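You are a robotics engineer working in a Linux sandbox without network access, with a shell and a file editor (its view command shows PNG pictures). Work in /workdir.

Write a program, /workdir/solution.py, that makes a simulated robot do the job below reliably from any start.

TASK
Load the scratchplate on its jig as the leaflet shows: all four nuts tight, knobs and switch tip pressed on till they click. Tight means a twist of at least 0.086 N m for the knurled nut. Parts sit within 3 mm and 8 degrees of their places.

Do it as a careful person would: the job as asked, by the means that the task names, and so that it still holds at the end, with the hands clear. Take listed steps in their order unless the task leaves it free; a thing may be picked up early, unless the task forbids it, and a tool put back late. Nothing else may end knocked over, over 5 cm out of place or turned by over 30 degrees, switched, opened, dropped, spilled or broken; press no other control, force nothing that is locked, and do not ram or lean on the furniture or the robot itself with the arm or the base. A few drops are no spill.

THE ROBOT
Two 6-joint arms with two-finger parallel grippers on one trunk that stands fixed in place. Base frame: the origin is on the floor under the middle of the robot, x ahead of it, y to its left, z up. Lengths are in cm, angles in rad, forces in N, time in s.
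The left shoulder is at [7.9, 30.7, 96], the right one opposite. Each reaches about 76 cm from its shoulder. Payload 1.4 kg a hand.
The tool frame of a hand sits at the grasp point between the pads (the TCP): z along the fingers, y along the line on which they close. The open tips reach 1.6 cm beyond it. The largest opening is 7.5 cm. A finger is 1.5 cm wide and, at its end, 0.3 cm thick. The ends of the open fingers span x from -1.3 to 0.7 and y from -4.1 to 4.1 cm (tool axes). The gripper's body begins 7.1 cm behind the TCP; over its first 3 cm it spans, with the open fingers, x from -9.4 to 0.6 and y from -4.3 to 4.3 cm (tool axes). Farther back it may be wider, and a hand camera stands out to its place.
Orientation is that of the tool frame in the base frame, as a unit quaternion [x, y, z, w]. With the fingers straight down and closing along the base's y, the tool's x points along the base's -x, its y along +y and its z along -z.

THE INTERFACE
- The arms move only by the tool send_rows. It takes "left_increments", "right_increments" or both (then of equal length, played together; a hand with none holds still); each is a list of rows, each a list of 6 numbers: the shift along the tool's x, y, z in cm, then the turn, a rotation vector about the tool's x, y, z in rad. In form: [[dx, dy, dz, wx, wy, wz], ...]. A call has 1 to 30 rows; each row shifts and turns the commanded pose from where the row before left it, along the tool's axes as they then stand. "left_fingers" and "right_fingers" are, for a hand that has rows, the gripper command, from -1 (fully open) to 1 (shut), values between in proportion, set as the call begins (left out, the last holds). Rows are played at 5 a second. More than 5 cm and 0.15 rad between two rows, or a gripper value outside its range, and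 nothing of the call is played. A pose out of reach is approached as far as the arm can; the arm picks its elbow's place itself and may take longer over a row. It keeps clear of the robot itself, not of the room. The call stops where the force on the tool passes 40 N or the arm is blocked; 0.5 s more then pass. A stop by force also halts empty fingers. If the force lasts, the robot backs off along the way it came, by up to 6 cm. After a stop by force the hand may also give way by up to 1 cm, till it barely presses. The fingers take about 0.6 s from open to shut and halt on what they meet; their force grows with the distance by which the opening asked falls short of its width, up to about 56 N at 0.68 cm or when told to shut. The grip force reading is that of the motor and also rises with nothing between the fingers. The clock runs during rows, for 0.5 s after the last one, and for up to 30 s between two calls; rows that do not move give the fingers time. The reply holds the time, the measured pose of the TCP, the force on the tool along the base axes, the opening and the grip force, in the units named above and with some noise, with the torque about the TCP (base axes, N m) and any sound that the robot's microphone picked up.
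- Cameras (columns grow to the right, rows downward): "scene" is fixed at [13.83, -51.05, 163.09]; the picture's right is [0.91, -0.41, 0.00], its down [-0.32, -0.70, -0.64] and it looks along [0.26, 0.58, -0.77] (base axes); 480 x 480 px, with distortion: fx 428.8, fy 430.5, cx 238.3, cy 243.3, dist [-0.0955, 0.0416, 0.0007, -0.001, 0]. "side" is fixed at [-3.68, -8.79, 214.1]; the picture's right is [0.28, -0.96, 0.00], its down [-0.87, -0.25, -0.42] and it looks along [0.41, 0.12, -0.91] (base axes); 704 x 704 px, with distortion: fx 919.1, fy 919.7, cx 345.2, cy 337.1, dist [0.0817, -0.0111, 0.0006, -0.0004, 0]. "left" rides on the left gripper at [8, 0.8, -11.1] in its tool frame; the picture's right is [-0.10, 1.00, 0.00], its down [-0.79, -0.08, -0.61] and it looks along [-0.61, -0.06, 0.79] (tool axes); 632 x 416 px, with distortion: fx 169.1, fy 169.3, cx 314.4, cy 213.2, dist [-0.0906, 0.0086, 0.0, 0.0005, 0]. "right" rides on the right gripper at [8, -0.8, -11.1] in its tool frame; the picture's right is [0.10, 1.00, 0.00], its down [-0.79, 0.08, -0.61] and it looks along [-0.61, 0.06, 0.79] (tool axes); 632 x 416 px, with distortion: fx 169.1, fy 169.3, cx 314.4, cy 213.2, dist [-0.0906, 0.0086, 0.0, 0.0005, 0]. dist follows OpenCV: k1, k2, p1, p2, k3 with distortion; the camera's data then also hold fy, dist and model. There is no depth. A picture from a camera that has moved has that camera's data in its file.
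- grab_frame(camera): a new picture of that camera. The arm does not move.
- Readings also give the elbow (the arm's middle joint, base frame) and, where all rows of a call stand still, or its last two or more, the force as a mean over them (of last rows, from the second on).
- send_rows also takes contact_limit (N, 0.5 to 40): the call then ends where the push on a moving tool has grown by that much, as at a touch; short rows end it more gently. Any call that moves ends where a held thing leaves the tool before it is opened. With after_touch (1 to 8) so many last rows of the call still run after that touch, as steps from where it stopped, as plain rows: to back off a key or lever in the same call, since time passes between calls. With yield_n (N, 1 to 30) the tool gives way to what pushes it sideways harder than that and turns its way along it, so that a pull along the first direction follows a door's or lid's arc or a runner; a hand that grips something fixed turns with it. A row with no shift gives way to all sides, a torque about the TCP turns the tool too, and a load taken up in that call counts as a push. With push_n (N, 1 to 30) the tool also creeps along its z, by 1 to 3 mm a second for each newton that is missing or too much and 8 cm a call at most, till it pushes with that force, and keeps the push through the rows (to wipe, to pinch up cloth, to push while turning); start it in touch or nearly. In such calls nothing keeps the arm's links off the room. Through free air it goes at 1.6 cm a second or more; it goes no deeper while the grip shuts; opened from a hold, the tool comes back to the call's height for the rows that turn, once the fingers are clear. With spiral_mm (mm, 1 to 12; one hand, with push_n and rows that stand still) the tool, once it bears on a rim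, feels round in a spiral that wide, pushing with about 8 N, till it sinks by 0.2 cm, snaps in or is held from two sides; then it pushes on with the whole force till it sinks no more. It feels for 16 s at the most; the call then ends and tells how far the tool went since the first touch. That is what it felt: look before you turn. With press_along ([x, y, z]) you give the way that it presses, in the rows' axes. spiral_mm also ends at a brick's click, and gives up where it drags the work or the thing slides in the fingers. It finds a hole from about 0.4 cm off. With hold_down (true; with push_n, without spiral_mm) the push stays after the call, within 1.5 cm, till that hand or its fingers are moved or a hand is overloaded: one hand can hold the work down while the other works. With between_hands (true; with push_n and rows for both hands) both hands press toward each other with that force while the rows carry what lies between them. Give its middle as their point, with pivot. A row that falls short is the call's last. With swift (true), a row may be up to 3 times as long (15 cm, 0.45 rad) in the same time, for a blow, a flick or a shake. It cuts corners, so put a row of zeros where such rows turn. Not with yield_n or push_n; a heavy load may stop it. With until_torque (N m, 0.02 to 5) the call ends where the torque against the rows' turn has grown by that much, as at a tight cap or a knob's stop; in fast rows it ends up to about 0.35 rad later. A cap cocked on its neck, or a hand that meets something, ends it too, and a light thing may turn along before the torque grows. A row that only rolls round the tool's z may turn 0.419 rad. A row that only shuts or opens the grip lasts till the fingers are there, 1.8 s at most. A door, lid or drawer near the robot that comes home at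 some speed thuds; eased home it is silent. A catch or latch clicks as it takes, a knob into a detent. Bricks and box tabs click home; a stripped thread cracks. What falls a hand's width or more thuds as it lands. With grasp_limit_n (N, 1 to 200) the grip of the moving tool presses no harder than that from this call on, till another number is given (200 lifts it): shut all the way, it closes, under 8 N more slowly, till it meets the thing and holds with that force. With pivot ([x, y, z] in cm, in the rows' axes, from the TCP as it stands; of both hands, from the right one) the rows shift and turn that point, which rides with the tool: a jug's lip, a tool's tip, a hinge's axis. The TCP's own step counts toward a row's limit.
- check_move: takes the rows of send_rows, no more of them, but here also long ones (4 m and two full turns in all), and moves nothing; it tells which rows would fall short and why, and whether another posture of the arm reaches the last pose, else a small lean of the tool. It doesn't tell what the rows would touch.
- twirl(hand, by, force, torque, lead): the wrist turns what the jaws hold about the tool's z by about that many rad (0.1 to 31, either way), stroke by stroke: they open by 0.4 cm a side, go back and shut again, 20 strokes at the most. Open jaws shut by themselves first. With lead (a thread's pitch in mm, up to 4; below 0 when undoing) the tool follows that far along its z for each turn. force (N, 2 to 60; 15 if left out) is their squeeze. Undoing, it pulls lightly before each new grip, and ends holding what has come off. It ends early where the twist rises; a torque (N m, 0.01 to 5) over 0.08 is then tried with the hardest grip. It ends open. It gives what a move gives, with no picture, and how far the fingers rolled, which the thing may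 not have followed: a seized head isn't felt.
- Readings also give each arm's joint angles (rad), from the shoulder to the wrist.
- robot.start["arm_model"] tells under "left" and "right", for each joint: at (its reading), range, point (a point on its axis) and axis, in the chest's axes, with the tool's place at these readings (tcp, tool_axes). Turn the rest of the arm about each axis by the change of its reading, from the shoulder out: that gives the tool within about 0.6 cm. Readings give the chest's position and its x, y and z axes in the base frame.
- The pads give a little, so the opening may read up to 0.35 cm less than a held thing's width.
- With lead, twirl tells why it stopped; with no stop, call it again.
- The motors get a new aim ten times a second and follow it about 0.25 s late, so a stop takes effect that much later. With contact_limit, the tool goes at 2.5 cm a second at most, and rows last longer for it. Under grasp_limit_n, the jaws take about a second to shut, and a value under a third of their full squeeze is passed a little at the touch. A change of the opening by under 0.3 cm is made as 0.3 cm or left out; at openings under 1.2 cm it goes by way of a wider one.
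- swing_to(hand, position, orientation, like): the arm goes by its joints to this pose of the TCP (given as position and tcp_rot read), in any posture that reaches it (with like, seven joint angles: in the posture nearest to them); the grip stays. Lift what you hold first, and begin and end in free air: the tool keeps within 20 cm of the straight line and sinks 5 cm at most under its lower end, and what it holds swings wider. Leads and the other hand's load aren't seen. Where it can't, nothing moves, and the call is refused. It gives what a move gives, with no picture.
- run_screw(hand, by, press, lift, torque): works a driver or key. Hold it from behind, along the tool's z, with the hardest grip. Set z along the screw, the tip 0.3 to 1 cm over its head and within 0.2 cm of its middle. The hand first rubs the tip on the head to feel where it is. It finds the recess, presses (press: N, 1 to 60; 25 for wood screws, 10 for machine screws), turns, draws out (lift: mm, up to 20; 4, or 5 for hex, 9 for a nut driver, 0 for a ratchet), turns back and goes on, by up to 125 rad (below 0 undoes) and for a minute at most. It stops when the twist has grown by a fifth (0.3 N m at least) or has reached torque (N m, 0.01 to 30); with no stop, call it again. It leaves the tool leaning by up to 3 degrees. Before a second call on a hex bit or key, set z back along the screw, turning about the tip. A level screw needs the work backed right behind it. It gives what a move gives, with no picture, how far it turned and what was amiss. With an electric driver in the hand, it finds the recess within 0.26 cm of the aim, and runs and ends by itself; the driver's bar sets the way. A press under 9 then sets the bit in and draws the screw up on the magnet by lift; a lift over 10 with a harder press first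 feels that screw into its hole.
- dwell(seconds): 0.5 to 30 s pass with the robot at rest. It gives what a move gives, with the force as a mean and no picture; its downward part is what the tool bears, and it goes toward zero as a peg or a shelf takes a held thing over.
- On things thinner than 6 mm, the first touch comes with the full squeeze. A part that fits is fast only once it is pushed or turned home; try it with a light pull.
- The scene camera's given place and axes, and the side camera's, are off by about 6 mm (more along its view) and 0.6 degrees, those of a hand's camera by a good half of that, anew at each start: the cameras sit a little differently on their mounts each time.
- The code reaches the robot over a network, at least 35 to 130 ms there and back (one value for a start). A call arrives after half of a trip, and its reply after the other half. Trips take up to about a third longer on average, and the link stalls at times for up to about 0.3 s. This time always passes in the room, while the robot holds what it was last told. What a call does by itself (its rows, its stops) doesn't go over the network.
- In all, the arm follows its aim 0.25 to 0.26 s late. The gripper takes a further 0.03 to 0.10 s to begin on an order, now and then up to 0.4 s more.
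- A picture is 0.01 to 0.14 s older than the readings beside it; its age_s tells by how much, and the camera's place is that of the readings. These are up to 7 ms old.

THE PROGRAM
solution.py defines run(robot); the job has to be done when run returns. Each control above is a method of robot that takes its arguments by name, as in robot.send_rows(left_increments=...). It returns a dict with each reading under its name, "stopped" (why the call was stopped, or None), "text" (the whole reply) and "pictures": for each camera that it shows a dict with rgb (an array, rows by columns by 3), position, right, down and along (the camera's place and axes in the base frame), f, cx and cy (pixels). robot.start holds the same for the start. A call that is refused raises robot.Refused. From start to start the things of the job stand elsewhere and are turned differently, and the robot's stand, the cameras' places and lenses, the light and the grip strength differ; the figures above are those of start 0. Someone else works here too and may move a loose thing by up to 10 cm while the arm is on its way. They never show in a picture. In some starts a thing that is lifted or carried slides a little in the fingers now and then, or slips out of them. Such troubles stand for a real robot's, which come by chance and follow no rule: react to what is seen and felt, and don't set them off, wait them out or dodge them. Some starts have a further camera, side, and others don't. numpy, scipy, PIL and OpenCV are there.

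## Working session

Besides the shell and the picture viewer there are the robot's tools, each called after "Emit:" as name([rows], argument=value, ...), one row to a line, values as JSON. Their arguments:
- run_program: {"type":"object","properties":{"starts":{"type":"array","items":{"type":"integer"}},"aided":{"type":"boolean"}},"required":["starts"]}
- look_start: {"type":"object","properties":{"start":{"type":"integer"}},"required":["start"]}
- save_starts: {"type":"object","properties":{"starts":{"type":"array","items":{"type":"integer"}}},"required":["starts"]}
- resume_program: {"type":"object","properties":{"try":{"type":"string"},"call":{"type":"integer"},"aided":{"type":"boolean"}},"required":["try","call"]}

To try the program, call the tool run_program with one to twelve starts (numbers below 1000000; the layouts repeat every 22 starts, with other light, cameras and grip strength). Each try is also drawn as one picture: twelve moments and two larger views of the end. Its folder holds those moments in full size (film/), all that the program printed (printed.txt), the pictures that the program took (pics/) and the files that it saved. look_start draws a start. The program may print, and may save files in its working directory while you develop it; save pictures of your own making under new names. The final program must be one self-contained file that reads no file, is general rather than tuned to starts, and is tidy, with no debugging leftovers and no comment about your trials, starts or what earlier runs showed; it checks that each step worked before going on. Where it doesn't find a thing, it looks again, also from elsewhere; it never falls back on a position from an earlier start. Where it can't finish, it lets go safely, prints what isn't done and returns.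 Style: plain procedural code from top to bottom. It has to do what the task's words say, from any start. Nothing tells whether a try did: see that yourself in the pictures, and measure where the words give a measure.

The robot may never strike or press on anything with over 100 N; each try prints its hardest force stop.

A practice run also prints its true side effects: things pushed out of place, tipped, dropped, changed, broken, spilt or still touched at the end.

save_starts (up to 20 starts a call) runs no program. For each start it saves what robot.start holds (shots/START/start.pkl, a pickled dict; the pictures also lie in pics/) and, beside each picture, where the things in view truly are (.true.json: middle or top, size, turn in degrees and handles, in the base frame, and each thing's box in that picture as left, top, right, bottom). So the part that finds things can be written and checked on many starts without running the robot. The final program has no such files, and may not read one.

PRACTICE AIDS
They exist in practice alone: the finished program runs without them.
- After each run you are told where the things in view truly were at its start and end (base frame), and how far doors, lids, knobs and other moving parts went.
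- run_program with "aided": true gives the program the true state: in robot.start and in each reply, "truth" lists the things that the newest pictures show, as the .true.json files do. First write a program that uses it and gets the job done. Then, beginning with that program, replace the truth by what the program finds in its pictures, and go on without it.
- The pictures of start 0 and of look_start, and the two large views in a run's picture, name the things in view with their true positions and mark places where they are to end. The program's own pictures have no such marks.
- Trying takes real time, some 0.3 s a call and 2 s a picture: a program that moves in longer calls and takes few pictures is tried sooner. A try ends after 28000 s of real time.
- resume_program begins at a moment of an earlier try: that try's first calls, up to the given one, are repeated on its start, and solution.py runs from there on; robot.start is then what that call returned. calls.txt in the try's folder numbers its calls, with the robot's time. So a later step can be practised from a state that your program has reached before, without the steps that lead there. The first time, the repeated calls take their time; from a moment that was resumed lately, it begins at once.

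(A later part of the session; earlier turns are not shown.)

```bash
cd /workdir && cat src/f_job.py src/g_fasten.py src/h_run.py dev/hooks.py
```

```text
# ------------------------------------------------------------- loose fits

# For each kind: the height of its underside when seated and when it first meets what takes it,
# and how far to turn it to and fro when it does not go in.
SEATS = {"pickup": (2.2, 2.6, 0.012), "cap": (2.47, 4.1, 0.012), "switch": (1.03, 2.6, 0.04), "pot": (2.12, 2.6, 0.06),
         "jack": (1.4, 2.6, 0.04)}
HOLE_GRID = np.stack(np.meshgrid(*[np.linspace(-0.48, 0.48, 25)] * 2, indexing="ij"), -1)


def come_over(hand, hover):
    """Carry the held part to a pose just over its place; False if it has slid in the fingers."""
    travel(hand, raised(hover, 1.1) @ inv(state[hand]["held"]["grip"]))
    if slid(hand, look(hand)):
        return False
    align(hand, hover)
    return True


def next_spot(tries, heading=0.0):
    """Where to aim for a hole, from its supposed place, after tries that missed: pairs of the aim and the spot touched.

    The place is least sure along the heading, which is the way that the camera looks."""
    chance = (1 + ((HOLE_GRID @ turn(2, heading)[:2, :2]) ** 2 / (0.11, 0.055)).sum(-1)) ** -3
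    for _, touched in tries:
        chance = chance * (1 - 0.85 * np.exp(-((HOLE_GRID - touched[:2]) ** 2).sum(-1) / 0.013))
    likeliest = HOLE_GRID.reshape(-1, 2)[np.argmax(cv2.GaussianBlur(chance, (0, 0), 1.5))]
    return likeliest - sum((touched[:2] - aim for aim, touched in tries[-4:]), np.zeros(2)) / (len(tries[-4:]) + 1.5)


def peck(hand, tool, lift, depth):
    """Lift the hand, come down at a pose and press lightly there."""
    path = [raised(state[hand]["aim"], lift + 0.12), raised(tool, lift), raised(tool, lift)] if lift else []
    path += [raised(tool, z) for z in (0.2, 0.05, -0.12, -0.12, -0.12)]
    glide(hand, path, [0] * (len(path) - 2) + [depth / 2, depth], 0.5)
    carry(hand, where(hand))


def lower(hand, target, rim, twist=0.0):
    """Bring the held part past the rim at which it may catch, down to a target; False if it does not get there."""
    part, tries = state[hand]["held"], []
    drop = rim - target[2, 3]
    on_rim, hover = raised(target, drop), raised(target, drop + 0.2)
    if not come_over(hand, hover):
        return False
    lifted = True
    for attempt in range(18):
        aim, yaw = next_spot(tries, hand_angles(state[hand]["aim"])[0]), twist * min(attempt / 3, 2) * np.sin(2.4 * attempt)
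        peck(hand, shift(*aim) @ on_rim @ turn(2, yaw) @ inv(part["grip"]), 0 if lifted else 0.35, 0.3)
        touched = part["pose"][:3, 3] - on_rim[:3, 3]
        note("    peck", aim, yaw, touched)
        entered = touched[2] < max([-0.21] + [spot[2] - 0.25 for _, spot in tries])
        tries.append((aim, touched))
        if entered:
            descend(hand, shift(*touched[:2]) @ raised(target, -0.15) @ turn(2, yaw) @ inv(part["grip"]), 0.06)
            view = look(hand, steady=False)
            note("  down", to_six(inv(target) @ part["pose"]), view["agree"], tr(part))
            if part["pose"][2, 3] < target[2, 3] + min(0.32, 0.62 * drop) and misfit(part, target)[0] < 0.5:
                return True
        lifted = entered or attempt % 6 == 5
        if lifted:
            move(hand, raised(hover, 0.2) @ inv(part["grip"]), step=0.4, rest=2)
            if slid(hand, look(hand)):
                return False
            align(hand, hover)
    return False


def insert(hand, target):
    """Lower the held part into its pocket, or a cap over its pickup, and let go."""
    part = state[hand]["held"]
    if not lower(hand, target, *SEATS[part["kind"]][1:]):
        return False
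    let_go(hand)
    part["pose"] = target
    note("  seated", tr(part))
    return True


def easiest_part(kind, target):
    """The loose part of a kind that is easiest to bring to a target. If none is known, it is looked for."""
    loose = of_kind(kind, False) or [dict(kind=kind, pose=shift(*HANDY), placed=False)]
    return max(loose, key=lambda part: plan_move(part, target)["merit"]) if len(loose) > 1 else loose[0]


def load(kind, target, put):
    """Put a part of a kind in one of its places."""
    bring(easiest_part(kind, target), target, put)


# --------------------------------------------------------------- the plate

PLATE_TOP = 3.85
BUSHING_TOPS = (4.32, 4.32, 4.32, 4.45)
HOLE_MIDDLES = np.c_[STUDS + SLOTS, np.zeros(7)]


def tilted(height):
    """The plate's pose at a height over the studs, with its far side raised so that the fingers stay clear of the caps."""
    return shift(-4.8, 0, height + 0.12) @ turn(1, -0.11) @ shift(4.8, 0, -0.12)


def held_plate(hand, steady=True):
    """Look where the held plate is; returns how well its edges fit and where its stud holes are."""
    plate, view = state[hand]["held"], look(hand, steady)
    plate["pose"], fit = fit_plate([view], plate["pose"], level_frame(view["tool"], apply(view["tool"], (0, 0, 1))))
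    plate["grip"] = inv(view["tool"]) @ plate["pose"]
    holes = apply(plate["pose"], HOLE_MIDDLES[:4] + [0, 0, 0.12]) - HOLE_MIDDLES[:4] - [0, 0, 0.12]
    note("  plate", fit, holes.mean(0), holes[:, 2], to_six(plate["pose"])[3:], view["agree"], tr(plate))
    return fit, holes


def plate_is_handy(hand):
    """Whether the hand can bring the plate down, as it now lies in the fingers."""
    plate = state[hand]["held"]
    return np.isfinite(merit(hand, (tilted(4.6) @ inv(plate["grip"]))[None], plate["width"], height_maps(plate))[0])


def thread_plate(hand):
    """Lower the held plate over the shafts; False if it has slid too far in the fingers."""
    plate = state[hand]["held"]
    travel(hand, tilted(6.7) @ inv(plate["grip"]))
    for _ in range(14):
        fit, holes = held_plate(hand)
        aside, highest = np.linalg.norm(holes[:, :2], axis=1).max(), holes[:3, 2].max()
        if fit < 0.42 or not plate_is_handy(hand):
            return False
        if highest < 5.5 and aside < 0.35:
            return True
        if 6.0 < highest < 6.45 and aside < 0.11:
            descend(hand, tilted(5.1) @ inv(plate["grip"]), 0.02)
        else:
            settle(hand, raised(state[hand]["aim"], max(0, 6.2 - highest)), tilted(6.2) @ inv(plate["grip"]),
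                   step=0.5, within=0.06, tries=2)
    return False


def hook_plate(hand):
    """Peck with the threaded plate till its holes have passed the rims of the bushings."""
    plate, tries = state[hand]["held"], []
    settle(hand, tilted(4.7) @ inv(plate["grip"]), step=0.3, within=0.07, tries=2)
    held_plate(hand)
    for _ in range(24):
        aim = np.clip(next_spot(tries), -0.25, 0.25)
        tool = shift(*aim) @ tilted(4.32) @ inv(plate["grip"])
        glide(hand, [raised(state[hand]["aim"], 0.6)] * bool(tries) + [raised(tool, z) for z in (0.35, 0.35, 0.2, 0.1)]
              + [shift(0.05 * np.cos(2 * k), 0.05 * np.sin(2 * k), -0.05 * k) @ tool for k in range(7)] + [raised(tool, -0.35)], 0.0, 0.5)
        fit, holes = held_plate(hand, False)
        note("    peck", aim)
        if (holes[:, 2] < np.array(BUSHING_TOPS) - 0.13).all() or fit < 0.42 or not plate_is_handy(hand):
            return
        tries.append((aim, holes.mean(0)))


def fingertips_on(hand, point):
    """The most upright pose in which the open fingers stand on the plate to both sides of a point."""
    leans = np.arange(0.1, 0.95, 0.05)
    poses = hand_pose(point, 0.0, leans)
    return poses[np.argmax(merit(hand, raised(poses, 0.1), 4.9, height_maps(of_kind("plate")[0])) - leans)]


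def knead(hand, plate, spot, size, phase):
    """Press lightly on the plate with the fingertips, and drag it to and fro through its place in ever other directions."""
    touch = apply(plate["pose"], [*spot, 0.25])
    tool = fingertips_on(hand, [*spot, touch[2]])
    on_plate = shift(*(touch[:2] - spot)) @ tool
    travel(hand, raised(on_plate, 0.5))
    glide(hand, [raised(on_plate, 0.2), on_plate, on_plate, on_plate, tool, tool], [0, 0, 0.2, 0.3, 0.3, 0.3], 0.5)
    steps = np.arange(1, 25)
    ways, angles = size * np.sin(steps * np.pi / 4), phase + 0.14 * steps
    glide(hand, shift(ways * np.cos(angles), ways * np.sin(angles)) @ tool, 0.3 - 0.12 * np.sin(steps * np.pi / 2) ** 2, 0.5)
    note("    knead", spot, size, corner_of(where(hand))[2] - touch[2], lag(hand)[:3])
    if corner_of(where(hand))[2] < touch[2] - 0.17:
        descend(hand, raised(tool, PLATE_TOP - 0.3 - touch[2]), 0.1)
    move(hand, raised(tool, 0.7), step=0.4)


def lay_plate(hand, _):
    """Put the plate on, and work it down over the bushings and the caps with the fingertips."""
    plate, target = state[hand]["held"], shift(0, 0, POST_TOP)
    if not thread_plate(hand):
        return False
    hook_plate(hand)
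    let_go(hand)
    plate["pose"] = raised(target, 0.35)
    state["ground"] = np.maximum(state["ground"], np.float32(1.3) * state["stand"])
    for attempt in range(14):
        try:
            travel(hand, fingertips_on(hand, (-4.0, 0, 7.2)), 4.9)
            found, fit = fit_plate([look(hand)], plate["pose"], plate["pose"])
            plate["pose"] = found if fit > 0.45 else raised(target, 0.5)
            rises = apply(plate["pose"], HOLE_MIDDLES)[:, 2] - POST_TOP
            note("  laid", fit, to_six(inv(target) @ plate["pose"]), rises, tr(plate))
            if rises.max() < 0.22 and misfit(plate, target)[0] < 0.25:
                plate["pose"] = target
                return True
            spots = [(-4.5, 0), (-4.3, -4.8)] if rises[:4].max() > 0.55 and attempt % 4 < 3 else [(-2.4, 2.0), (2.5, 2.0), (-2.4, -3.6)]
            knead(hand, plate, np.array(spots[attempt % len(spots)]), (0.25, 0.4, 0.55)[attempt % 3], 1.3 * attempt)
        except Blocked:
            back_off()
    raise Trouble("the plate does not go down")


# ---------------------------------------------------- nuts, knobs and tip

SHAFT_TOPS = (5.96, 5.72, 5.72)
PITCH = 0.075
NUT_TWIST = 0.13
NUT_OPENING = 2.4


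def stud_at(target):
    return int(np.argmin([norm(target[:2, 3] - stud) for stud in STUDS]))


def free_arc(hand, stud, tool, maps):
    """The first and last heading of the widest clockwise arc round a stud that a tool pose about the origin can follow."""
    headings = outward(hand, stud) + np.arange(1.8, -1.81, -0.1)
    poses = flat(*stud, headings) @ tool
    elbows = inverse(hand, read_pose(hand, poses))[0][:, 2]
    free = (arm_room(hand, poses) > 0.1) & (elbows > 0.72) & (clearance(raised(poses, 0.15), NUT_OPENING + 0.3, maps) > 0)
    runs = [run for run in np.split(np.arange(len(free)), np.flatnonzero(np.diff(free)) + 1) if free[run[0]]]
    run = max(runs, key=len, default=[18])
    spare = max(0, len(run) - 25) // 2
    return headings[run[spare]], headings[run[-1 - spare]]


def nut_arc(hand, stud):
    """A tool pose about the origin for turning a nut, as upright as the reach allows, and the ends of its arc."""
    maps, options = height_maps(), []
    for lean in np.arange(0.1, 0.8, 0.05):
        tool = pad_pose(lean, PLATE_TOP + 0.02, PLATE_TOP + 0.4)
        first, last = free_arc(hand, stud, tool, maps)
        options.append((np.log(first - last + 0.01) - 2.5 * lean, tool, first, last))
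    _, tool, first, last = max(options, key=lambda option: option[0])
    if first - last < 0.3:
        raise Trouble("a nut is out of reach")
    return tool, first, last


def swing(hand, stud, tool, heading, step, wait, shake=0, depth=0.0, **options):
    """Turn the hand round a stud to a heading, by step a row and after some rows of waiting; returns how far it got.

    With a depth it presses down meanwhile, so that the part under the nut is not lifted out of its pocket."""
    arm = state[hand]
    start = heading + wrap(hand_angles(arm["aim"])[0] - heading)
    headings = np.r_[[start] * wait, np.linspace(start, heading, int(abs(heading - start) / step) + 2)[1:]]
    poses = flat(*stud, headings) @ tool
    reads = list(pressing(hand, commands(hand, poses), depth * (np.arange(len(poses)) >= wait)))
    if step < 0.15:
        reads = fine_steps(hand, arm["command"], reads)
    arm["aim"] = poses[-1]
    play(hand, reads + (shaken(hand, reads[-1], shake, 0.6) if shake else []), swift=step > 0.15, **options)
    return abs(wrap(hand_angles(arm["aim"])[0] - start))


def has_nut(hand):
    return abs(reading(hand, "gripper_width") - 1.48) < 0.2


def run_down(hand, stud, tool, first, last, height):
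    """Run a nut nearly down from a height, in quick strokes with a light grip; False if the fingers keep missing it."""
    misses = 0
    while height > PLATE_TOP + 0.05 and misses < 3:
        level = raised(tool, max(0.08, height - PLATE_TOP - 0.2))
        angle = swing(hand, stud, level, last, 0.3, 1, depth=0.4, opening=1.25, grasp_limit_n=200)
        misses = 0 if has_nut(hand) else misses + 1
        height -= has_nut(hand) * angle * PITCH / (2 * np.pi)
        swing(hand, stud, level, first, 0.3, 1, 3, opening=NUT_OPENING)
        learn(hand, 0.4)
    return misses < 3


def tighten(hand, stud, tool, first, last, firm):
    """Turn a nut on with a hard grip. firm counts how often the twist has passed what is asked for; two is enough."""
    misses = 0
    for _ in range(20):
        angle = swing(hand, stud, tool, max(last, first - (0.5 if firm else 1.0)), 0.14, 4, depth=0.3,
                      opening=0, grasp_limit_n=50, until_torque=NUT_TWIST)
        resists = "torque" in (state["reply"]["stopped"] or "") or reading(hand, "wrist_torque")[2] > NUT_TWIST + 0.1
        firm, misses = (firm + resists, 0) if has_nut(hand) else (firm, misses + 1)
        note("    tighten", angle, resists, reading(hand, "gripper_width"), reading(hand, "wrist_torque")[2], lag(hand)[:3])
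        if firm > 1 or misses > 1:
            break
        swing(hand, stud, raised(tool, 0.04), first, 0.28, 3, 4, opening=NUT_OPENING, grasp_limit_n=200)
        note("    back", lag(hand)[:3], state[hand]["lead"][:3])
        if norm(lag(hand)[:3]) > 0.45:
            break
        learn(hand, 0.3)
    fingers(hand, NUT_OPENING, rows=4)
    return firm


def nut_height(hand, nut, stud):
    """How high on its stud the nut is seen, and how well its edges fit there."""
    view = look(hand)
    pose, fit = max((search_pose([view], SHAPES["nut"], nudges(shift(*stud, z), 0.05, 3), surroundings(nut))
                     for z in np.arange(PLATE_TOP - 0.1, 4.6, 0.05)), key=lambda found: found[1])
    note("  nut at", pose[2, 3], fit, view["agree"], tr(nut))
    return pose[2, 3], fit


def set_on_bushing(hand, target):
    """Bring the held nut down on its bushing, over the shaft where there is one."""
    index = stud_at(target)
    if index < len(SHAFT_TOPS):
        return lower(hand, target, SHAFT_TOPS[index])
    if not come_over(hand, raised(target, 0.35)):
        return False
    return descend(hand, raised(target, -0.15) @ inv(state[hand]["held"]["grip"]), 0.02)


def screw_on(hand, target):
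    """Set the held nut on its bushing, start it, run it down and tighten it."""
    nut, index = state[hand]["held"], stud_at(target)
    stud, top = STUDS[index], BUSHING_TOPS[index]
    tool = inv(nut["grip"])
    tool = turn(2, -hand_angles(tool)[0]) @ shift(0, 0, top) @ tool
    first, last = free_arc(hand, stud, tool, height_maps(nut))
    if first > last:
        target = flat(*stud, yaw_of(turn(2, first) @ tool @ nut["grip"]), top)
    if not set_on_bushing(hand, target):
        return False
    if first > last:
        swing(hand, stud, raised(tool, -0.15), last, 0.12, 0)
    let_go(hand)
    nut["pose"], height, firm = target, PLATE_TOP + 0.92 * (top - PLATE_TOP), 0
    for _ in range(6):
        try:
            tool, first, last = nut_arc(hand, stud)
            note("  arc", hand_angles(tool), first, last)
            start = flat(*stud, first) @ tool
            travel(hand, raised(start, 1.6), NUT_OPENING)
            nut_height(hand, nut, stud)
            settle(hand, raised(start, 0.3), within=0.08)
            if run_down(hand, stud, tool, first, last, height):
                firm = tighten(hand, stud, tool, first, last, firm)
            move(hand, raised(state[hand]["aim"], 1.6), step=0.6, rest=2)
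        except Blocked:
            fingers(hand, NUT_OPENING)
            back_off()
            continue
        height, fit = nut_height(hand, nut, stud)
        if firm > 1:
            nut["pose"] = shift(*stud, PLATE_TOP)
            return True
        if fit < 0.2:
            state["parts"] = [part for part in state["parts"] if part is not nut]
            return False
    raise Trouble("a nut does not get tight")


def clicked():
    return any("snap" in sound or "click" in sound for sound in state["heard"])


def press_on(hand, target):
    """Put the held knob or tip on its shaft and press, harder and harder, till it clicks."""
    part, state["heard"] = state[hand]["held"], []
    if not lower(hand, target, SHAFT_TOPS[stud_at(target)]) and not clicked():
        return False
    start, rise = where(hand), give(hand, measured(hand))[1]
    for force in range(5, 36, 3):
        carry(hand, where(hand))
        if clicked() or misfit(part, target)[0] > 0.7:
            break
        glide(hand, [raised(start, corner_of(where(hand))[2] - corner_of(start)[2])] * 2, force * rise, 0.4)
        note("    press", force, where(hand)[:3, 3] - start[:3, 3], part["pose"][2, 3], reading(hand, "ft_force"))
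    if not clicked():
        move(hand, where(hand), raised(where(hand), 2.0), step=0.5)
        return False
    let_go(hand)
    part["pose"] = raised(target, -0.1)
    look(hand)
    note("  pressed on", tr(part))
    return True


# ----------------------------------------------------------------- the job

# The leaflet's steps in their order: the kind of part, the pose to bring it to, and how it is fitted there.
STEPS = ([(kind, shift(*slot, SEATS[kind][0]), insert) for kind in ("pickup", "cap") for slot in SLOTS]
         + [(kind, shift(*STUDS[k], SEATS[kind][0]), insert) for kind, k in (("pot", 1), ("pot", 2), ("jack", 3), ("switch", 0))]
         + [("plate", tilted(4.1), lay_plate)]
         + [("nut", shift(*stud, top), screw_on) for stud, top in zip(STUDS, BUSHING_TOPS)]
         + [(kind, shift(*STUDS[k], height), press_on) for kind, k, height in (("tip", 0, 5.5), ("knob", 1, 4.6), ("knob", 2, 4.6))])


def withdraw():
    """Put down what is still held, and take both arms away."""
    for hand in SIDE:
        for action in ([put_aside] if state[hand]["held"] else []) + [park]:
            try:
                action(hand)
            except (Trouble, state["robot"].Refused):
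                if state[hand]["held"]:
                    fingers(hand, state[hand]["held"]["width"] + 1.0)
                    state[hand]["held"] = None
                back_off()


def run(robot):
    begin(robot)
    done = 0
    try:
        survey()
        for step in STEPS:
            load(*step)
            done += 1
            checkpoint(step[0])
        print("The scratchplate is loaded.")
    except (Trouble, robot.Refused) as trouble:
        print("Stopped because %s. Not done: %s." % (trouble, ", ".join(step[0] for step in STEPS[done:])))
    withdraw()


import pickle as _pk, time as _time
LIMIT=[3300,620];_LOG=open('views.pks','wb');cv2.setNumThreads(1);_OUT=open('out.txt','w');_T0=_time.time();_CALLS=[0]
np.set_printoptions(precision=3,suppress=True,linewidth=200)
def note(*w):
    print(f"[{_CALLS[0]} {state['reply']['time_s']:.0f}s]",*[round(x,3) if isinstance(x,float) else x for x in w],file=_OUT,flush=True)
class _Spy:
    def __init__(s,r): s.r=r;s.start=r.start;s.Refused=r.Refused
    def __getattr__(s,n):
        f=getattr(s.r,n)
        def g(**k):
            x=f(**k);_CALLS[0]+=1
            if x.get('time_s',0)>LIMIT[0] or x.get('time_s',0)>state.get('ck_t',0)+LIMIT[1]: raise RuntimeError('dev time limit')
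            if n!='grab_frame':
                L=[l for l in x['text'].split('\n') if not l.startswith(('time_s','left_','right_','chest','left joints','right joints','stops so far'))]
                if L and n!='check_move': note('  TEXT',n,' | '.join(L)[:600])
            if 'truth' in x and x['truth']: state['truth']=x['truth']
            return x
        return g
_look0=look
def look(*a,**k):
    v=_look0(*a,**k);v['call']=_CALLS[0];v['mount']=state[v['hand']]['mount'];v['bench']=state['bench'];v['truth']=state.get('truth')
    _pk.dump(dict({k:x for k,x in v.items() if k not in('soft','tones','grain','tints','solids')},parts=[dict(p,views=[]) for p in state['parts']],held=[p is state[v['hand']]['held'] for p in state['parts']]),_LOG);_LOG.flush();return v
def save():
    for p in state['parts']: p['views']=[]
    _pk.dump({k:v for k,v in state.items() if k not in('robot',)},open('state.pkl','wb'))
    import resource;note('real',_time.time()-_T0,'cpu',_time.process_time(),'rss',resource.getrusage(0).ru_maxrss//1024)
def truth(name):
    return [inv(state['bench'])@flat(t['centre'][0],t['centre'][1],rad(t['yaw']),74) for t in state['robot'].start['truth'] if name in t['name']]
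main=run
def run(robot):
    import traceback
    try: main(_Spy(robot))
    except Exception: print(traceback.format_exc()[-150:]);note(traceback.format_exc())
    save()
def tr(part):
    kind=part['kind'];T=[t for t in state.get('truth',[]) if {'pickup':'coil','pot':'potent','tip':'tip','switch':'toggle'}.get(kind,kind) in t['name']]
    if not T: return None
    n=[t['centre'] for t in state['robot'].start['truth'] if 'nut' in t['name']]
    B=state['bench']
    if abs(yaw_of(B))<0.1 and len(n)==4: B=shift(n[0][0]+20.7,max(c[1] for c in n)+19.4,74)
    t=min(T,key=lambda t:norm(apply(inv(B),t['centre'])[:2]-part['pose'][:2,3]))
    return 'T',apply(inv(B),t['centre'])[:2].round(2).tolist(),t['yaw'],t['tilt'],np.round(np.array(t['foot_top_z'])-74,2).tolist()
def checkpoint(w=''):
    state['ck_t']=state['reply']['time_s']
    _pk.dump(dict({k:v for k,v in state.items() if k not in('robot','reply')},parts=[dict(p,views=[]) for p in state['parts']]),open('ck%d.pkl'%_CALLS[0],'wb'));note('CK',w,state['left']['lead'])
def resume(robot,path,call):
    state.clear();state.update(_pk.load(open('/workdir/runs/'+path,'rb')));state.update(robot=robot,reply=robot.start,ck_t=robot.start['time_s']);_CALLS[0]=call
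    for h in SIDE: state[h].setdefault('doubt',9.0);state[h].setdefault('barred',[]);state[h].setdefault('practised',bool(state[h]['sights']))
    for p in state['parts']: p.setdefault('views',[])
```

```bash
cd /workdir && cat src/b_see.py
```

```text
# ---------------------------------------------------------------- pictures

EDGE_BLEED = 0.2


def project(view, points):
    """Pixels of points given in the camera's frame."""
    k1, k2, p1, p2 = view["dist"][:4]
    depth = np.maximum(points[..., 2], 1e-3)
    x, y = points[..., 0] / depth, points[..., 1] / depth
    r2 = np.minimum(x * x + y * y, 12)
    gain = 1 + k1 * r2 + k2 * r2 * r2
    return np.stack([(x * gain + 2 * p1 * x * y + p2 * (r2 + 2 * x * x)) * view["f"] + view["cx"],
                     (y * gain + p1 * (r2 + 2 * y * y) + 2 * p2 * x * y) * view["fy"] + view["cy"]], -1)


def pixels(view, points):
    """Pixels of bench points."""
    return project(view, apply(inv(view["pose"]), points))


def in_frame(view, spots, border=4):
    height, width = view["rgb"].shape[:2]
    return ((spots[..., 0] > border) & (spots[..., 0] < width - 1 - border)
            & (spots[..., 1] > border) & (spots[..., 1] < height - 1 - border))


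def sample(image, spots, method=cv2.INTER_CUBIC):
    grid = np.clip(spots, -1e4, 1e4).astype(np.float32).reshape(len(spots), -1, 2)
    values = cv2.remap(image, grid, None, method, borderMode=cv2.BORDER_REPLICATE)
    return values.reshape(spots.shape[:-1] + image.shape[2:])


def make_view(picture):
    view = {key: picture[key] for key in ("rgb", "f", "cx", "cy")}
    view["fy"] = picture.get("fy", picture["f"])
    view["dist"] = np.array(picture.get("dist", np.zeros(5)), float)
    view["soft"] = cv2.GaussianBlur(picture["rgb"].astype(np.float32), (0, 0), 0.7)
    u, _, v = np.linalg.svd(np.array([picture["right"], picture["down"], picture["along"]]).T)
    view["given"] = shift(picture["position"])
    view["given"][:3, :3] = u @ v
    view["pose"] = inv(state["bench"]) @ view["given"]
    view["hidden"] = np.zeros(picture["rgb"].shape[:2], np.uint8)
    return view


def find_edges(image, spots, normals, span):
    """The steepest fall of brightness along each normal: its place and its steepness."""
    steps = np.arange(-span - 1, span + 1.01, 0.5)
    profile = sample(image, spots[:, None] + steps[None, :, None] * normals[:, None])
    fall, steps = profile[:, :-2] - profile[:, 2:], steps[1:-1]
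    best = np.clip(np.argmax(fall * np.exp(-0.3 * (steps / span) ** 2), 1), 1, len(steps) - 2)
    before, peak, after = (fall[np.arange(len(best)), best + k] for k in (-1, 0, 1))
    offset = steps[best] + 0.5 * np.clip(0.5 * (before - after) / np.minimum(before - 2 * peak + after, -1e-6), -1, 1)
    return spots + offset[:, None] * normals, np.where(abs(offset) < span, peak, 0)


def edge_normals(view, pose, points, along, outward):
    """Pixels of edge points and the picture's normals there, pointing the outward way."""
    spots = project(view, apply(pose, points))
    tangent = project(view, apply(pose, points + 0.01 * along)) - spots
    normals = tangent[:, ::-1] * [1, -1] / (np.linalg.norm(tangent, axis=1, keepdims=True) + 1e-12)
    side = ((project(view, apply(pose, points + 0.01 * outward)) - spots) * normals).sum(1)
    return spots, normals * np.sign(side)[:, None]


# ------------------------------------------------------------- own fingers

FINGER_EDGES = [((-0.49, 0.0, 1.57), (-1.88, 0.0, -0.03), 8, (0, -1, 0)),
                ((-1.88, 0.0, -0.03), (-5.13, 0.24, -3.59), 6, (0, -1, 0)),
                ((0.64, 0.28, 1.6), (0.64, 0.76, -1.16), 8, (0, 1, 0)),
                ((0.64, 0.76, -1.16), (0.66, 2.28, -4.84), 16, (0, 1, 0)),
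                ((0.6, 0.0, 1.58), (-0.49, 0.0, 1.57), 2, (0, -1, 0)),
                ((0.6, 0.1, 1.59), (0.63, 0.18, 1.59), 1, (0, 0, 1))]
FINGER_BLOCKS = [[(0.62, 0, 1.6), (0.62, 0.28, 1.6), (-0.5, 0, 1.6), (0.64, 0.76, -1.16), (0.64, 0, -1.16),
                  (-2.9, 0.07, -1.16)],
                 [(0.64, 0.76, -1.16), (0.64, 0, -1.16), (-2.9, 0.07, -1.16), (0.66, 2.3, -4.84),
                  (0.66, 2.6, -6.7), (-7.5, 0.3, -6.0), (-7.5, 2.6, -7.0)]]
BODY_BLOCKS = [[(x, y, z) for x, z in ((0.7, -6.6), (-9.4, -7), (0.9, -10.4)) for y in (-4.9, 4.9)],
               [(x, y, z) for x in (-7.5, -1.0) for y in (-3.0, 3.0) for z in (-10, -15)]]


def on_finger(points, side, opening):
    return np.asarray(points, float) * [1, side, 1] + [0, side * opening / 2, 0]


def fit_mount(hand, view, opening):
    """Refine where the camera sits on the hand from the outline of the empty fingers."""
    arm = state[hand]
    points, along, outward = [], [], []
    for side in (1, -1):
        for start, end, count, way in FINGER_EDGES:
            start, end = on_finger([start, end], side, opening)
            for share in (np.arange(count) + 0.8) / (count + 0.6):
                points.append(start + share * (end - start))
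                along.append(end - start)
                outward.append(np.multiply(way, [1, side, 1]))
    points, along, outward = np.array(points), np.array(along), np.array(outward)
    grey = view["soft"].mean(2)
    spread = np.array([0.25, 0.25, 0.35, 0.004, 0.004, 0.004])
    offset = to_six(inv(CAMERA_MOUNT[hand]) @ arm["mount"])
    for span in (3, 2) if len(arm["finger_edges"]) > 2 else (10, 7, 5, 3, 2):
        spots, normals = edge_normals(view, inv(arm["mount"]), points, along, outward)
        found, steep = find_edges(-grey, spots, normals, span)
        good = (steep > 5) & (sample(grey, found - 1.6 * normals) < 80)
        edges = arm["finger_edges"] + [(points[good], found[good], normals[good])]
        known, seen, ways = (np.vstack(column) for column in zip(*edges))

        def misses(six):
            spots = project(view, apply(inv(CAMERA_MOUNT[hand] @ to_pose(six)), known))
            return ((spots - seen) * ways).sum(1) - EDGE_BLEED

        for _ in range(3):
            miss, slope = jacobian(misses, offset)
            weight = 4 / (1 + (miss / max(0.3, span / 5)) ** 2) / np.sqrt(len(edges))
            offset = offset - np.linalg.solve(slope.T @ (weight[:, None] * slope) + np.diag(spread ** -2),
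                                              slope.T @ (weight * miss) + offset / spread ** 2)
        arm["mount"] = CAMERA_MOUNT[hand] @ to_pose(offset)
    arm["finger_edges"] = edges


def hand_mask(hand, view, opening):
    """Pixels that the hand itself covers."""
    mask = np.zeros(view["rgb"].shape[:2], np.uint8)
    blocks = [on_finger(block, side, opening) for block in FINGER_BLOCKS for side in (1, -1)] + BODY_BLOCKS
    for block in blocks:
        spots = project(view, apply(inv(state[hand]["mount"]), block))
        cv2.fillConvexPoly(mask, cv2.convexHull(np.round(spots * 16).astype(np.int32)), 1, shift=4)
    return cv2.dilate(mask, np.ones((3, 3), np.uint8))


# ----------------------------------------------------------------- the jig

SLOTS = [(2.5, 7.6), (2.5, 2.0), (2.5, -3.6)]
STUDS = [(-4.8, 4.8), (-4.8, 0.0), (-4.8, -4.8), (-3.6, -9.5)]


def oblong(length, width, radius=0.0, middle=(0, 0), count=5):
    """Outline of a rectangle with round corners, anticlockwise."""
    outline = []
    for k, (sx, sy) in enumerate(((1, 1), (-1, 1), (-1, -1), (1, -1))):
        for angle in (k + np.linspace(0, 1, count if radius else 1)) * np.pi / 2:
            point = (sx * (length / 2 - radius) + radius * np.cos(angle), sy * (width / 2 - radius) + radius * np.sin(angle))
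            if not outline or min(norm(np.subtract(point, outline[i])) for i in (0, -1)) > 1e-6:
                outline.append(point)
    return np.array(outline) + middle


def disc(diameter, middle=(0, 0), count=24):
    angles = np.arange(count) * 2 * np.pi / count
    return np.c_[np.cos(angles), np.sin(angles)] * diameter / 2 + middle


def pot_pocket(middle):
    angles = np.linspace(-1.78, 1.78, 15)
    return np.vstack([np.c_[np.cos(angles), np.sin(angles)] * 1.235, [(-1.945, 0.845), (-1.945, -0.845)]]) + middle


JIG_OUTLINE = oblong(18.0, 26.6, 0.86)
POCKETS = ([oblong(8.44, 2.49, 1.245, slot, 7) for slot in SLOTS]
           + [oblong(1.7, 1.9, 0, STUDS[0]), pot_pocket(STUDS[1]), pot_pocket(STUDS[2]), oblong(2.48, 1.99, 0, STUDS[3])])


def edge_points(outline, height, spacing, sign=1):
    """Points, tangents and outward normals along an anticlockwise outline."""
    rows = []
    for start, end in zip(outline, np.roll(outline, -1, 0)):
        length = norm(end - start)
        dx, dy = (end - start) / length
        count = max(1, int(round(length / spacing)))
        for share in (np.arange(count) + 0.75) / (count + 0.5):
            rows.append([[*(start + share * (end - start)), height], [dx, dy, 0], [sign * dy, -sign * dx, 0]])
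    return np.array(rows)


JIG_EDGES = np.vstack([edge_points(JIG_OUTLINE, JIG_TOP, 0.55)]
                      + [edge_points(pocket, JIG_TOP, 0.45, -1) for pocket in POCKETS])


def track_jig(view, pose, spans, spread, edges=JIG_EDGES):
    """Camera pose from the jig's edges: the pose, its information matrix, the edges that agree and that show."""
    points, along, outward = edges.transpose(1, 0, 2)
    red, warmth = view["soft"][..., 0].copy(), view["soft"][..., 0] - view["soft"][..., 2]
    hidden = cv2.dilate(view["hidden"], np.ones((5, 5), np.uint8))
    offset = np.zeros(6)
    for span in spans:
        into = inv(pose @ to_pose(offset))
        spots, normals = edge_normals(view, into, points, along, outward)
        found, steep = find_edges(red, spots, normals, span)
        inside = sample(red, found - 2 * normals)
        usable = (apply(into, points)[:, 2] > 1) & in_frame(view, spots) & (sample(hidden, spots, cv2.INTER_NEAREST) == 0)
        good = usable & (steep > 6) & (sample(warmth, found - 2 * normals) > 0.27 * inside)
        if good.sum() < 25:
            return pose, np.zeros((6, 6)), 0, int(usable.sum())

        def misses(six):
            spots = project(view, apply(inv(pose @ to_pose(six)), points[good]))
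            return ((spots - found[good]) * normals[good]).sum(1) + EDGE_BLEED

        for _ in range(3):
            miss, slope = jacobian(misses, offset)
            weight = 4 / (1 + (miss / max(0.3, span / 6)) ** 2)
            information = slope.T @ (weight[:, None] * slope)
            offset = offset - np.linalg.solve(information + np.diag(spread ** -2),
                                              slope.T @ (weight * miss) + offset / spread ** 2)
    return pose @ to_pose(offset), information, int((abs(miss) < 0.7).sum()), int(usable.sum())


def catch_jig(view, pose, edges=JIG_EDGES):
    """Like track_jig, but from a camera pose that may be several degrees off."""
    points, _, outward = edges.transpose(1, 0, 2)
    soft = cv2.GaussianBlur(view["soft"], (0, 0), 1.4)
    woodiness = np.clip(soft[..., 0] - soft[..., 2], 0, None) * soft[..., 0]
    sides = np.stack([apply(inv(pose), points + k * outward) for k in (-0.5, 0.5)])
    scores = []
    for a in np.linspace(-0.16, 0.16, 19):
        for b in np.linspace(-0.16, 0.16, 19):
            for c in (-0.08, 0.0, 0.08):
                values = sample(woodiness, project(view, apply(to_pose([0, 0, 0, a, b, c]), sides)), cv2.INTER_LINEAR)
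                scores.append(((values[0] - values[1]).sum(), (a, b, c)))
    spread = np.array([3, 3, 3, 0.2, 0.2, 0.2])
    fits = [track_jig(view, pose @ inv(to_pose([0, 0, 0, *angles])), (12, 8, 6, 4, 3, 2, 2), spread, edges)
            for _, angles in sorted(scores, reverse=True)[:4]]
    return max(fits, key=lambda fit: fit[2])


def look(hand, steady=True):
    """A picture of a hand's camera, with its bench pose and that of the tool. steady: the hand touches nothing."""
    arm = state[hand]
    if arm["hurried"]:
        state["reply"], arm["hurried"] = state["robot"].dwell(seconds=0.5), False
    view = make_view(state["robot"].grab_frame(camera=hand)["pictures"][hand])
    view["hand"], view["opening"] = hand, reading(hand, "gripper_width")
    if arm["held"] is None and view["opening"] > 4.5 and len(arm["finger_edges"]) < 10:
        fit_mount(hand, view, view["opening"])
    view["mount"], view["hidden"] = arm["mount"], hand_mask(hand, view, view["opening"])
    view["read"] = view["given"] @ inv(CAMERA_MOUNT[hand])
    view["read"][:3, 3] = reading(hand, "position")
    arm["drift"] = np.eye(4)
    view["pose"] = true_pose(hand, view["read"]) @ arm["mount"]
    locate(view, steady)
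    return view


def locate(view, steady):
    """Correct a view's pose by the jig, where that shows, and teach the arm from it."""
    hand, arm = view["hand"], state[view["hand"]]
    carry(hand, view["pose"] @ inv(arm["mount"]))
    shown = np.ones(len(JIG_EDGES), bool)
    for planes in solids(state["parts"]):
        shown &= ~behind(JIG_EDGES[:, 0], view["pose"][:3, 3], planes, -0.15)
    if len(arm["sights"]) < 3:
        pose, information, agreeing, usable = catch_jig(view, view["pose"], JIG_EDGES[shown])
    else:
        spread = np.array([0.1, 0.1, 0.08, 0.004, 0.004, 0.004]) * max(1, 20 / len(arm["sights"]))
        pose, information, agreeing, usable = track_jig(view, view["pose"], (5, 3, 2, 2), spread, JIG_EDGES[shown])
    view["fixed"], view["agree"] = agreeing > max(40 if arm["sights"] else 90, 0.65 * usable), (agreeing, usable)
    if view["fixed"]:
        view["pose"] = pose
        if steady:
            cover = inv(information + np.eye(6)) + np.diag(np.array([0.05, 0.05, 0.05, 0.0015, 0.0015, 0.0015]) ** 2)
            arm["sights"].append((view["read"], pose, np.linalg.cholesky(inv(cover)).T))
            calibrate(hand)
        arm["drift"] = inv(true_pose(hand, view["read"])) @ pose @ inv(arm["mount"])
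    view["tool"] = view["pose"] @ inv(arm["mount"])
    carry(hand, view["tool"])


def from_above(view, height, xs, ys):
    """The picture laid out on a level plane, rows along x, and where it is valid."""
    grid = np.stack([*np.meshgrid(xs, ys, indexing="ij"), np.full((len(xs), len(ys)), height)], -1)
    points = apply(inv(view["pose"]), grid)
    spots = project(view, points)
    valid = (points[..., 2] > 1) & in_frame(view, spots, 1) & (sample(view["hidden"], spots, cv2.INTER_NEAREST) == 0)
    return sample(view["soft"], spots, cv2.INTER_LINEAR), valid


def jig_guesses(view):
    """Scored places (x, y, yaw) where the view shows something like the jig."""
    cell = 0.5
    xs, ys = np.arange(5, 105, cell), np.arange(-70, 90, cell)
    image, valid = from_above(view, JIG_TOP, xs, ys)
    wood = ((image[..., 0] > 1.45 * image[..., 2]) & (image[..., 0] > 1.03 * image[..., 1])
            & (image[..., 1] > 0.68 * image[..., 0]) & (image[..., 0] > 100))
    evidence = np.where(valid, np.where(wood, 1.0, -1.0), 0).astype(np.float32)
    guesses = []
    for yaw in np.arange(-np.pi, np.pi, rad(6)):
        stencil = np.zeros((81, 81), np.float32)
        for outlines, value in (([oblong(22, 30.6, 2)], -1.2), ([JIG_OUTLINE], 1), (POCKETS, -3)):
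            for outline in outlines:
                spots = outline @ turn(2, yaw)[:2, :2].T / cell + 40
                cv2.fillConvexPoly(stencil, np.round(spots[:, ::-1] * 16).astype(np.int32), value, shift=4)
        scores = cv2.filter2D(evidence, -1, stencil - 0.15 * (stencil > 0), borderType=cv2.BORDER_CONSTANT)
        i, j = np.unravel_index(np.argmax(scores), scores.shape)
        guesses.append((float(scores[i, j]), xs[i], ys[j], yaw))
    return sorted(guesses, reverse=True)[:2]


def set_bench(pose):
    aims = {hand: read_pose(hand, state[hand]["aim"]) for hand in SIDE}
    state["bench"] = pose
    for hand in SIDE:
        state[hand]["aim"] = true_pose(hand, aims[hand])


def find_jig():
    """Set the bench frame: guess from all cameras, confirm with the left hand's."""
    robot, level = state["robot"], shift(0, 0, BENCH_HEIGHT)
    fixed = [name for name in robot.start["pictures"] if name not in SIDE]
    for corner, heading in (((40, 26, 19), 0.0), ((34, 20, 20), -0.35), ((32, 28, 20), 0.45), ((46, 18, 20), -0.2)):
        set_bench(level)
        move("left", hand_pose(corner, heading, 0.35), rest=3)
        views = [make_view(robot.grab_frame(camera=name)["pictures"][name]) for name in fixed]
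        view = make_view(robot.grab_frame(camera="left")["pictures"]["left"])
        fit_mount("left", view, reading("left", "gripper_width"))
        view["hidden"] = hand_mask("left", view, reading("left", "gripper_width"))
        for _, x, y, yaw in sorted(sum((jig_guesses(one) for one in views + [view]), []), reverse=True):
            bench = level @ flat(x, y, yaw)
            pose, _, agreeing, usable = catch_jig(view, inv(bench) @ view["given"])
            if agreeing > max(150, 0.55 * usable):
                for one in views:
                    seen, _, count, _ = track_jig(one, inv(bench) @ one["given"], (4, 3, 2, 2),
                                                  np.array([1, 1, 1, 0.03, 0.03, 0.05]))
                    if count > 200:
                        found = one["given"] @ inv(seen)
                        bench = level @ flat(found[0, 3], found[1, 3], yaw_of(found))
                set_bench(bench)
                return
    raise Trouble("the jig was not found")
```

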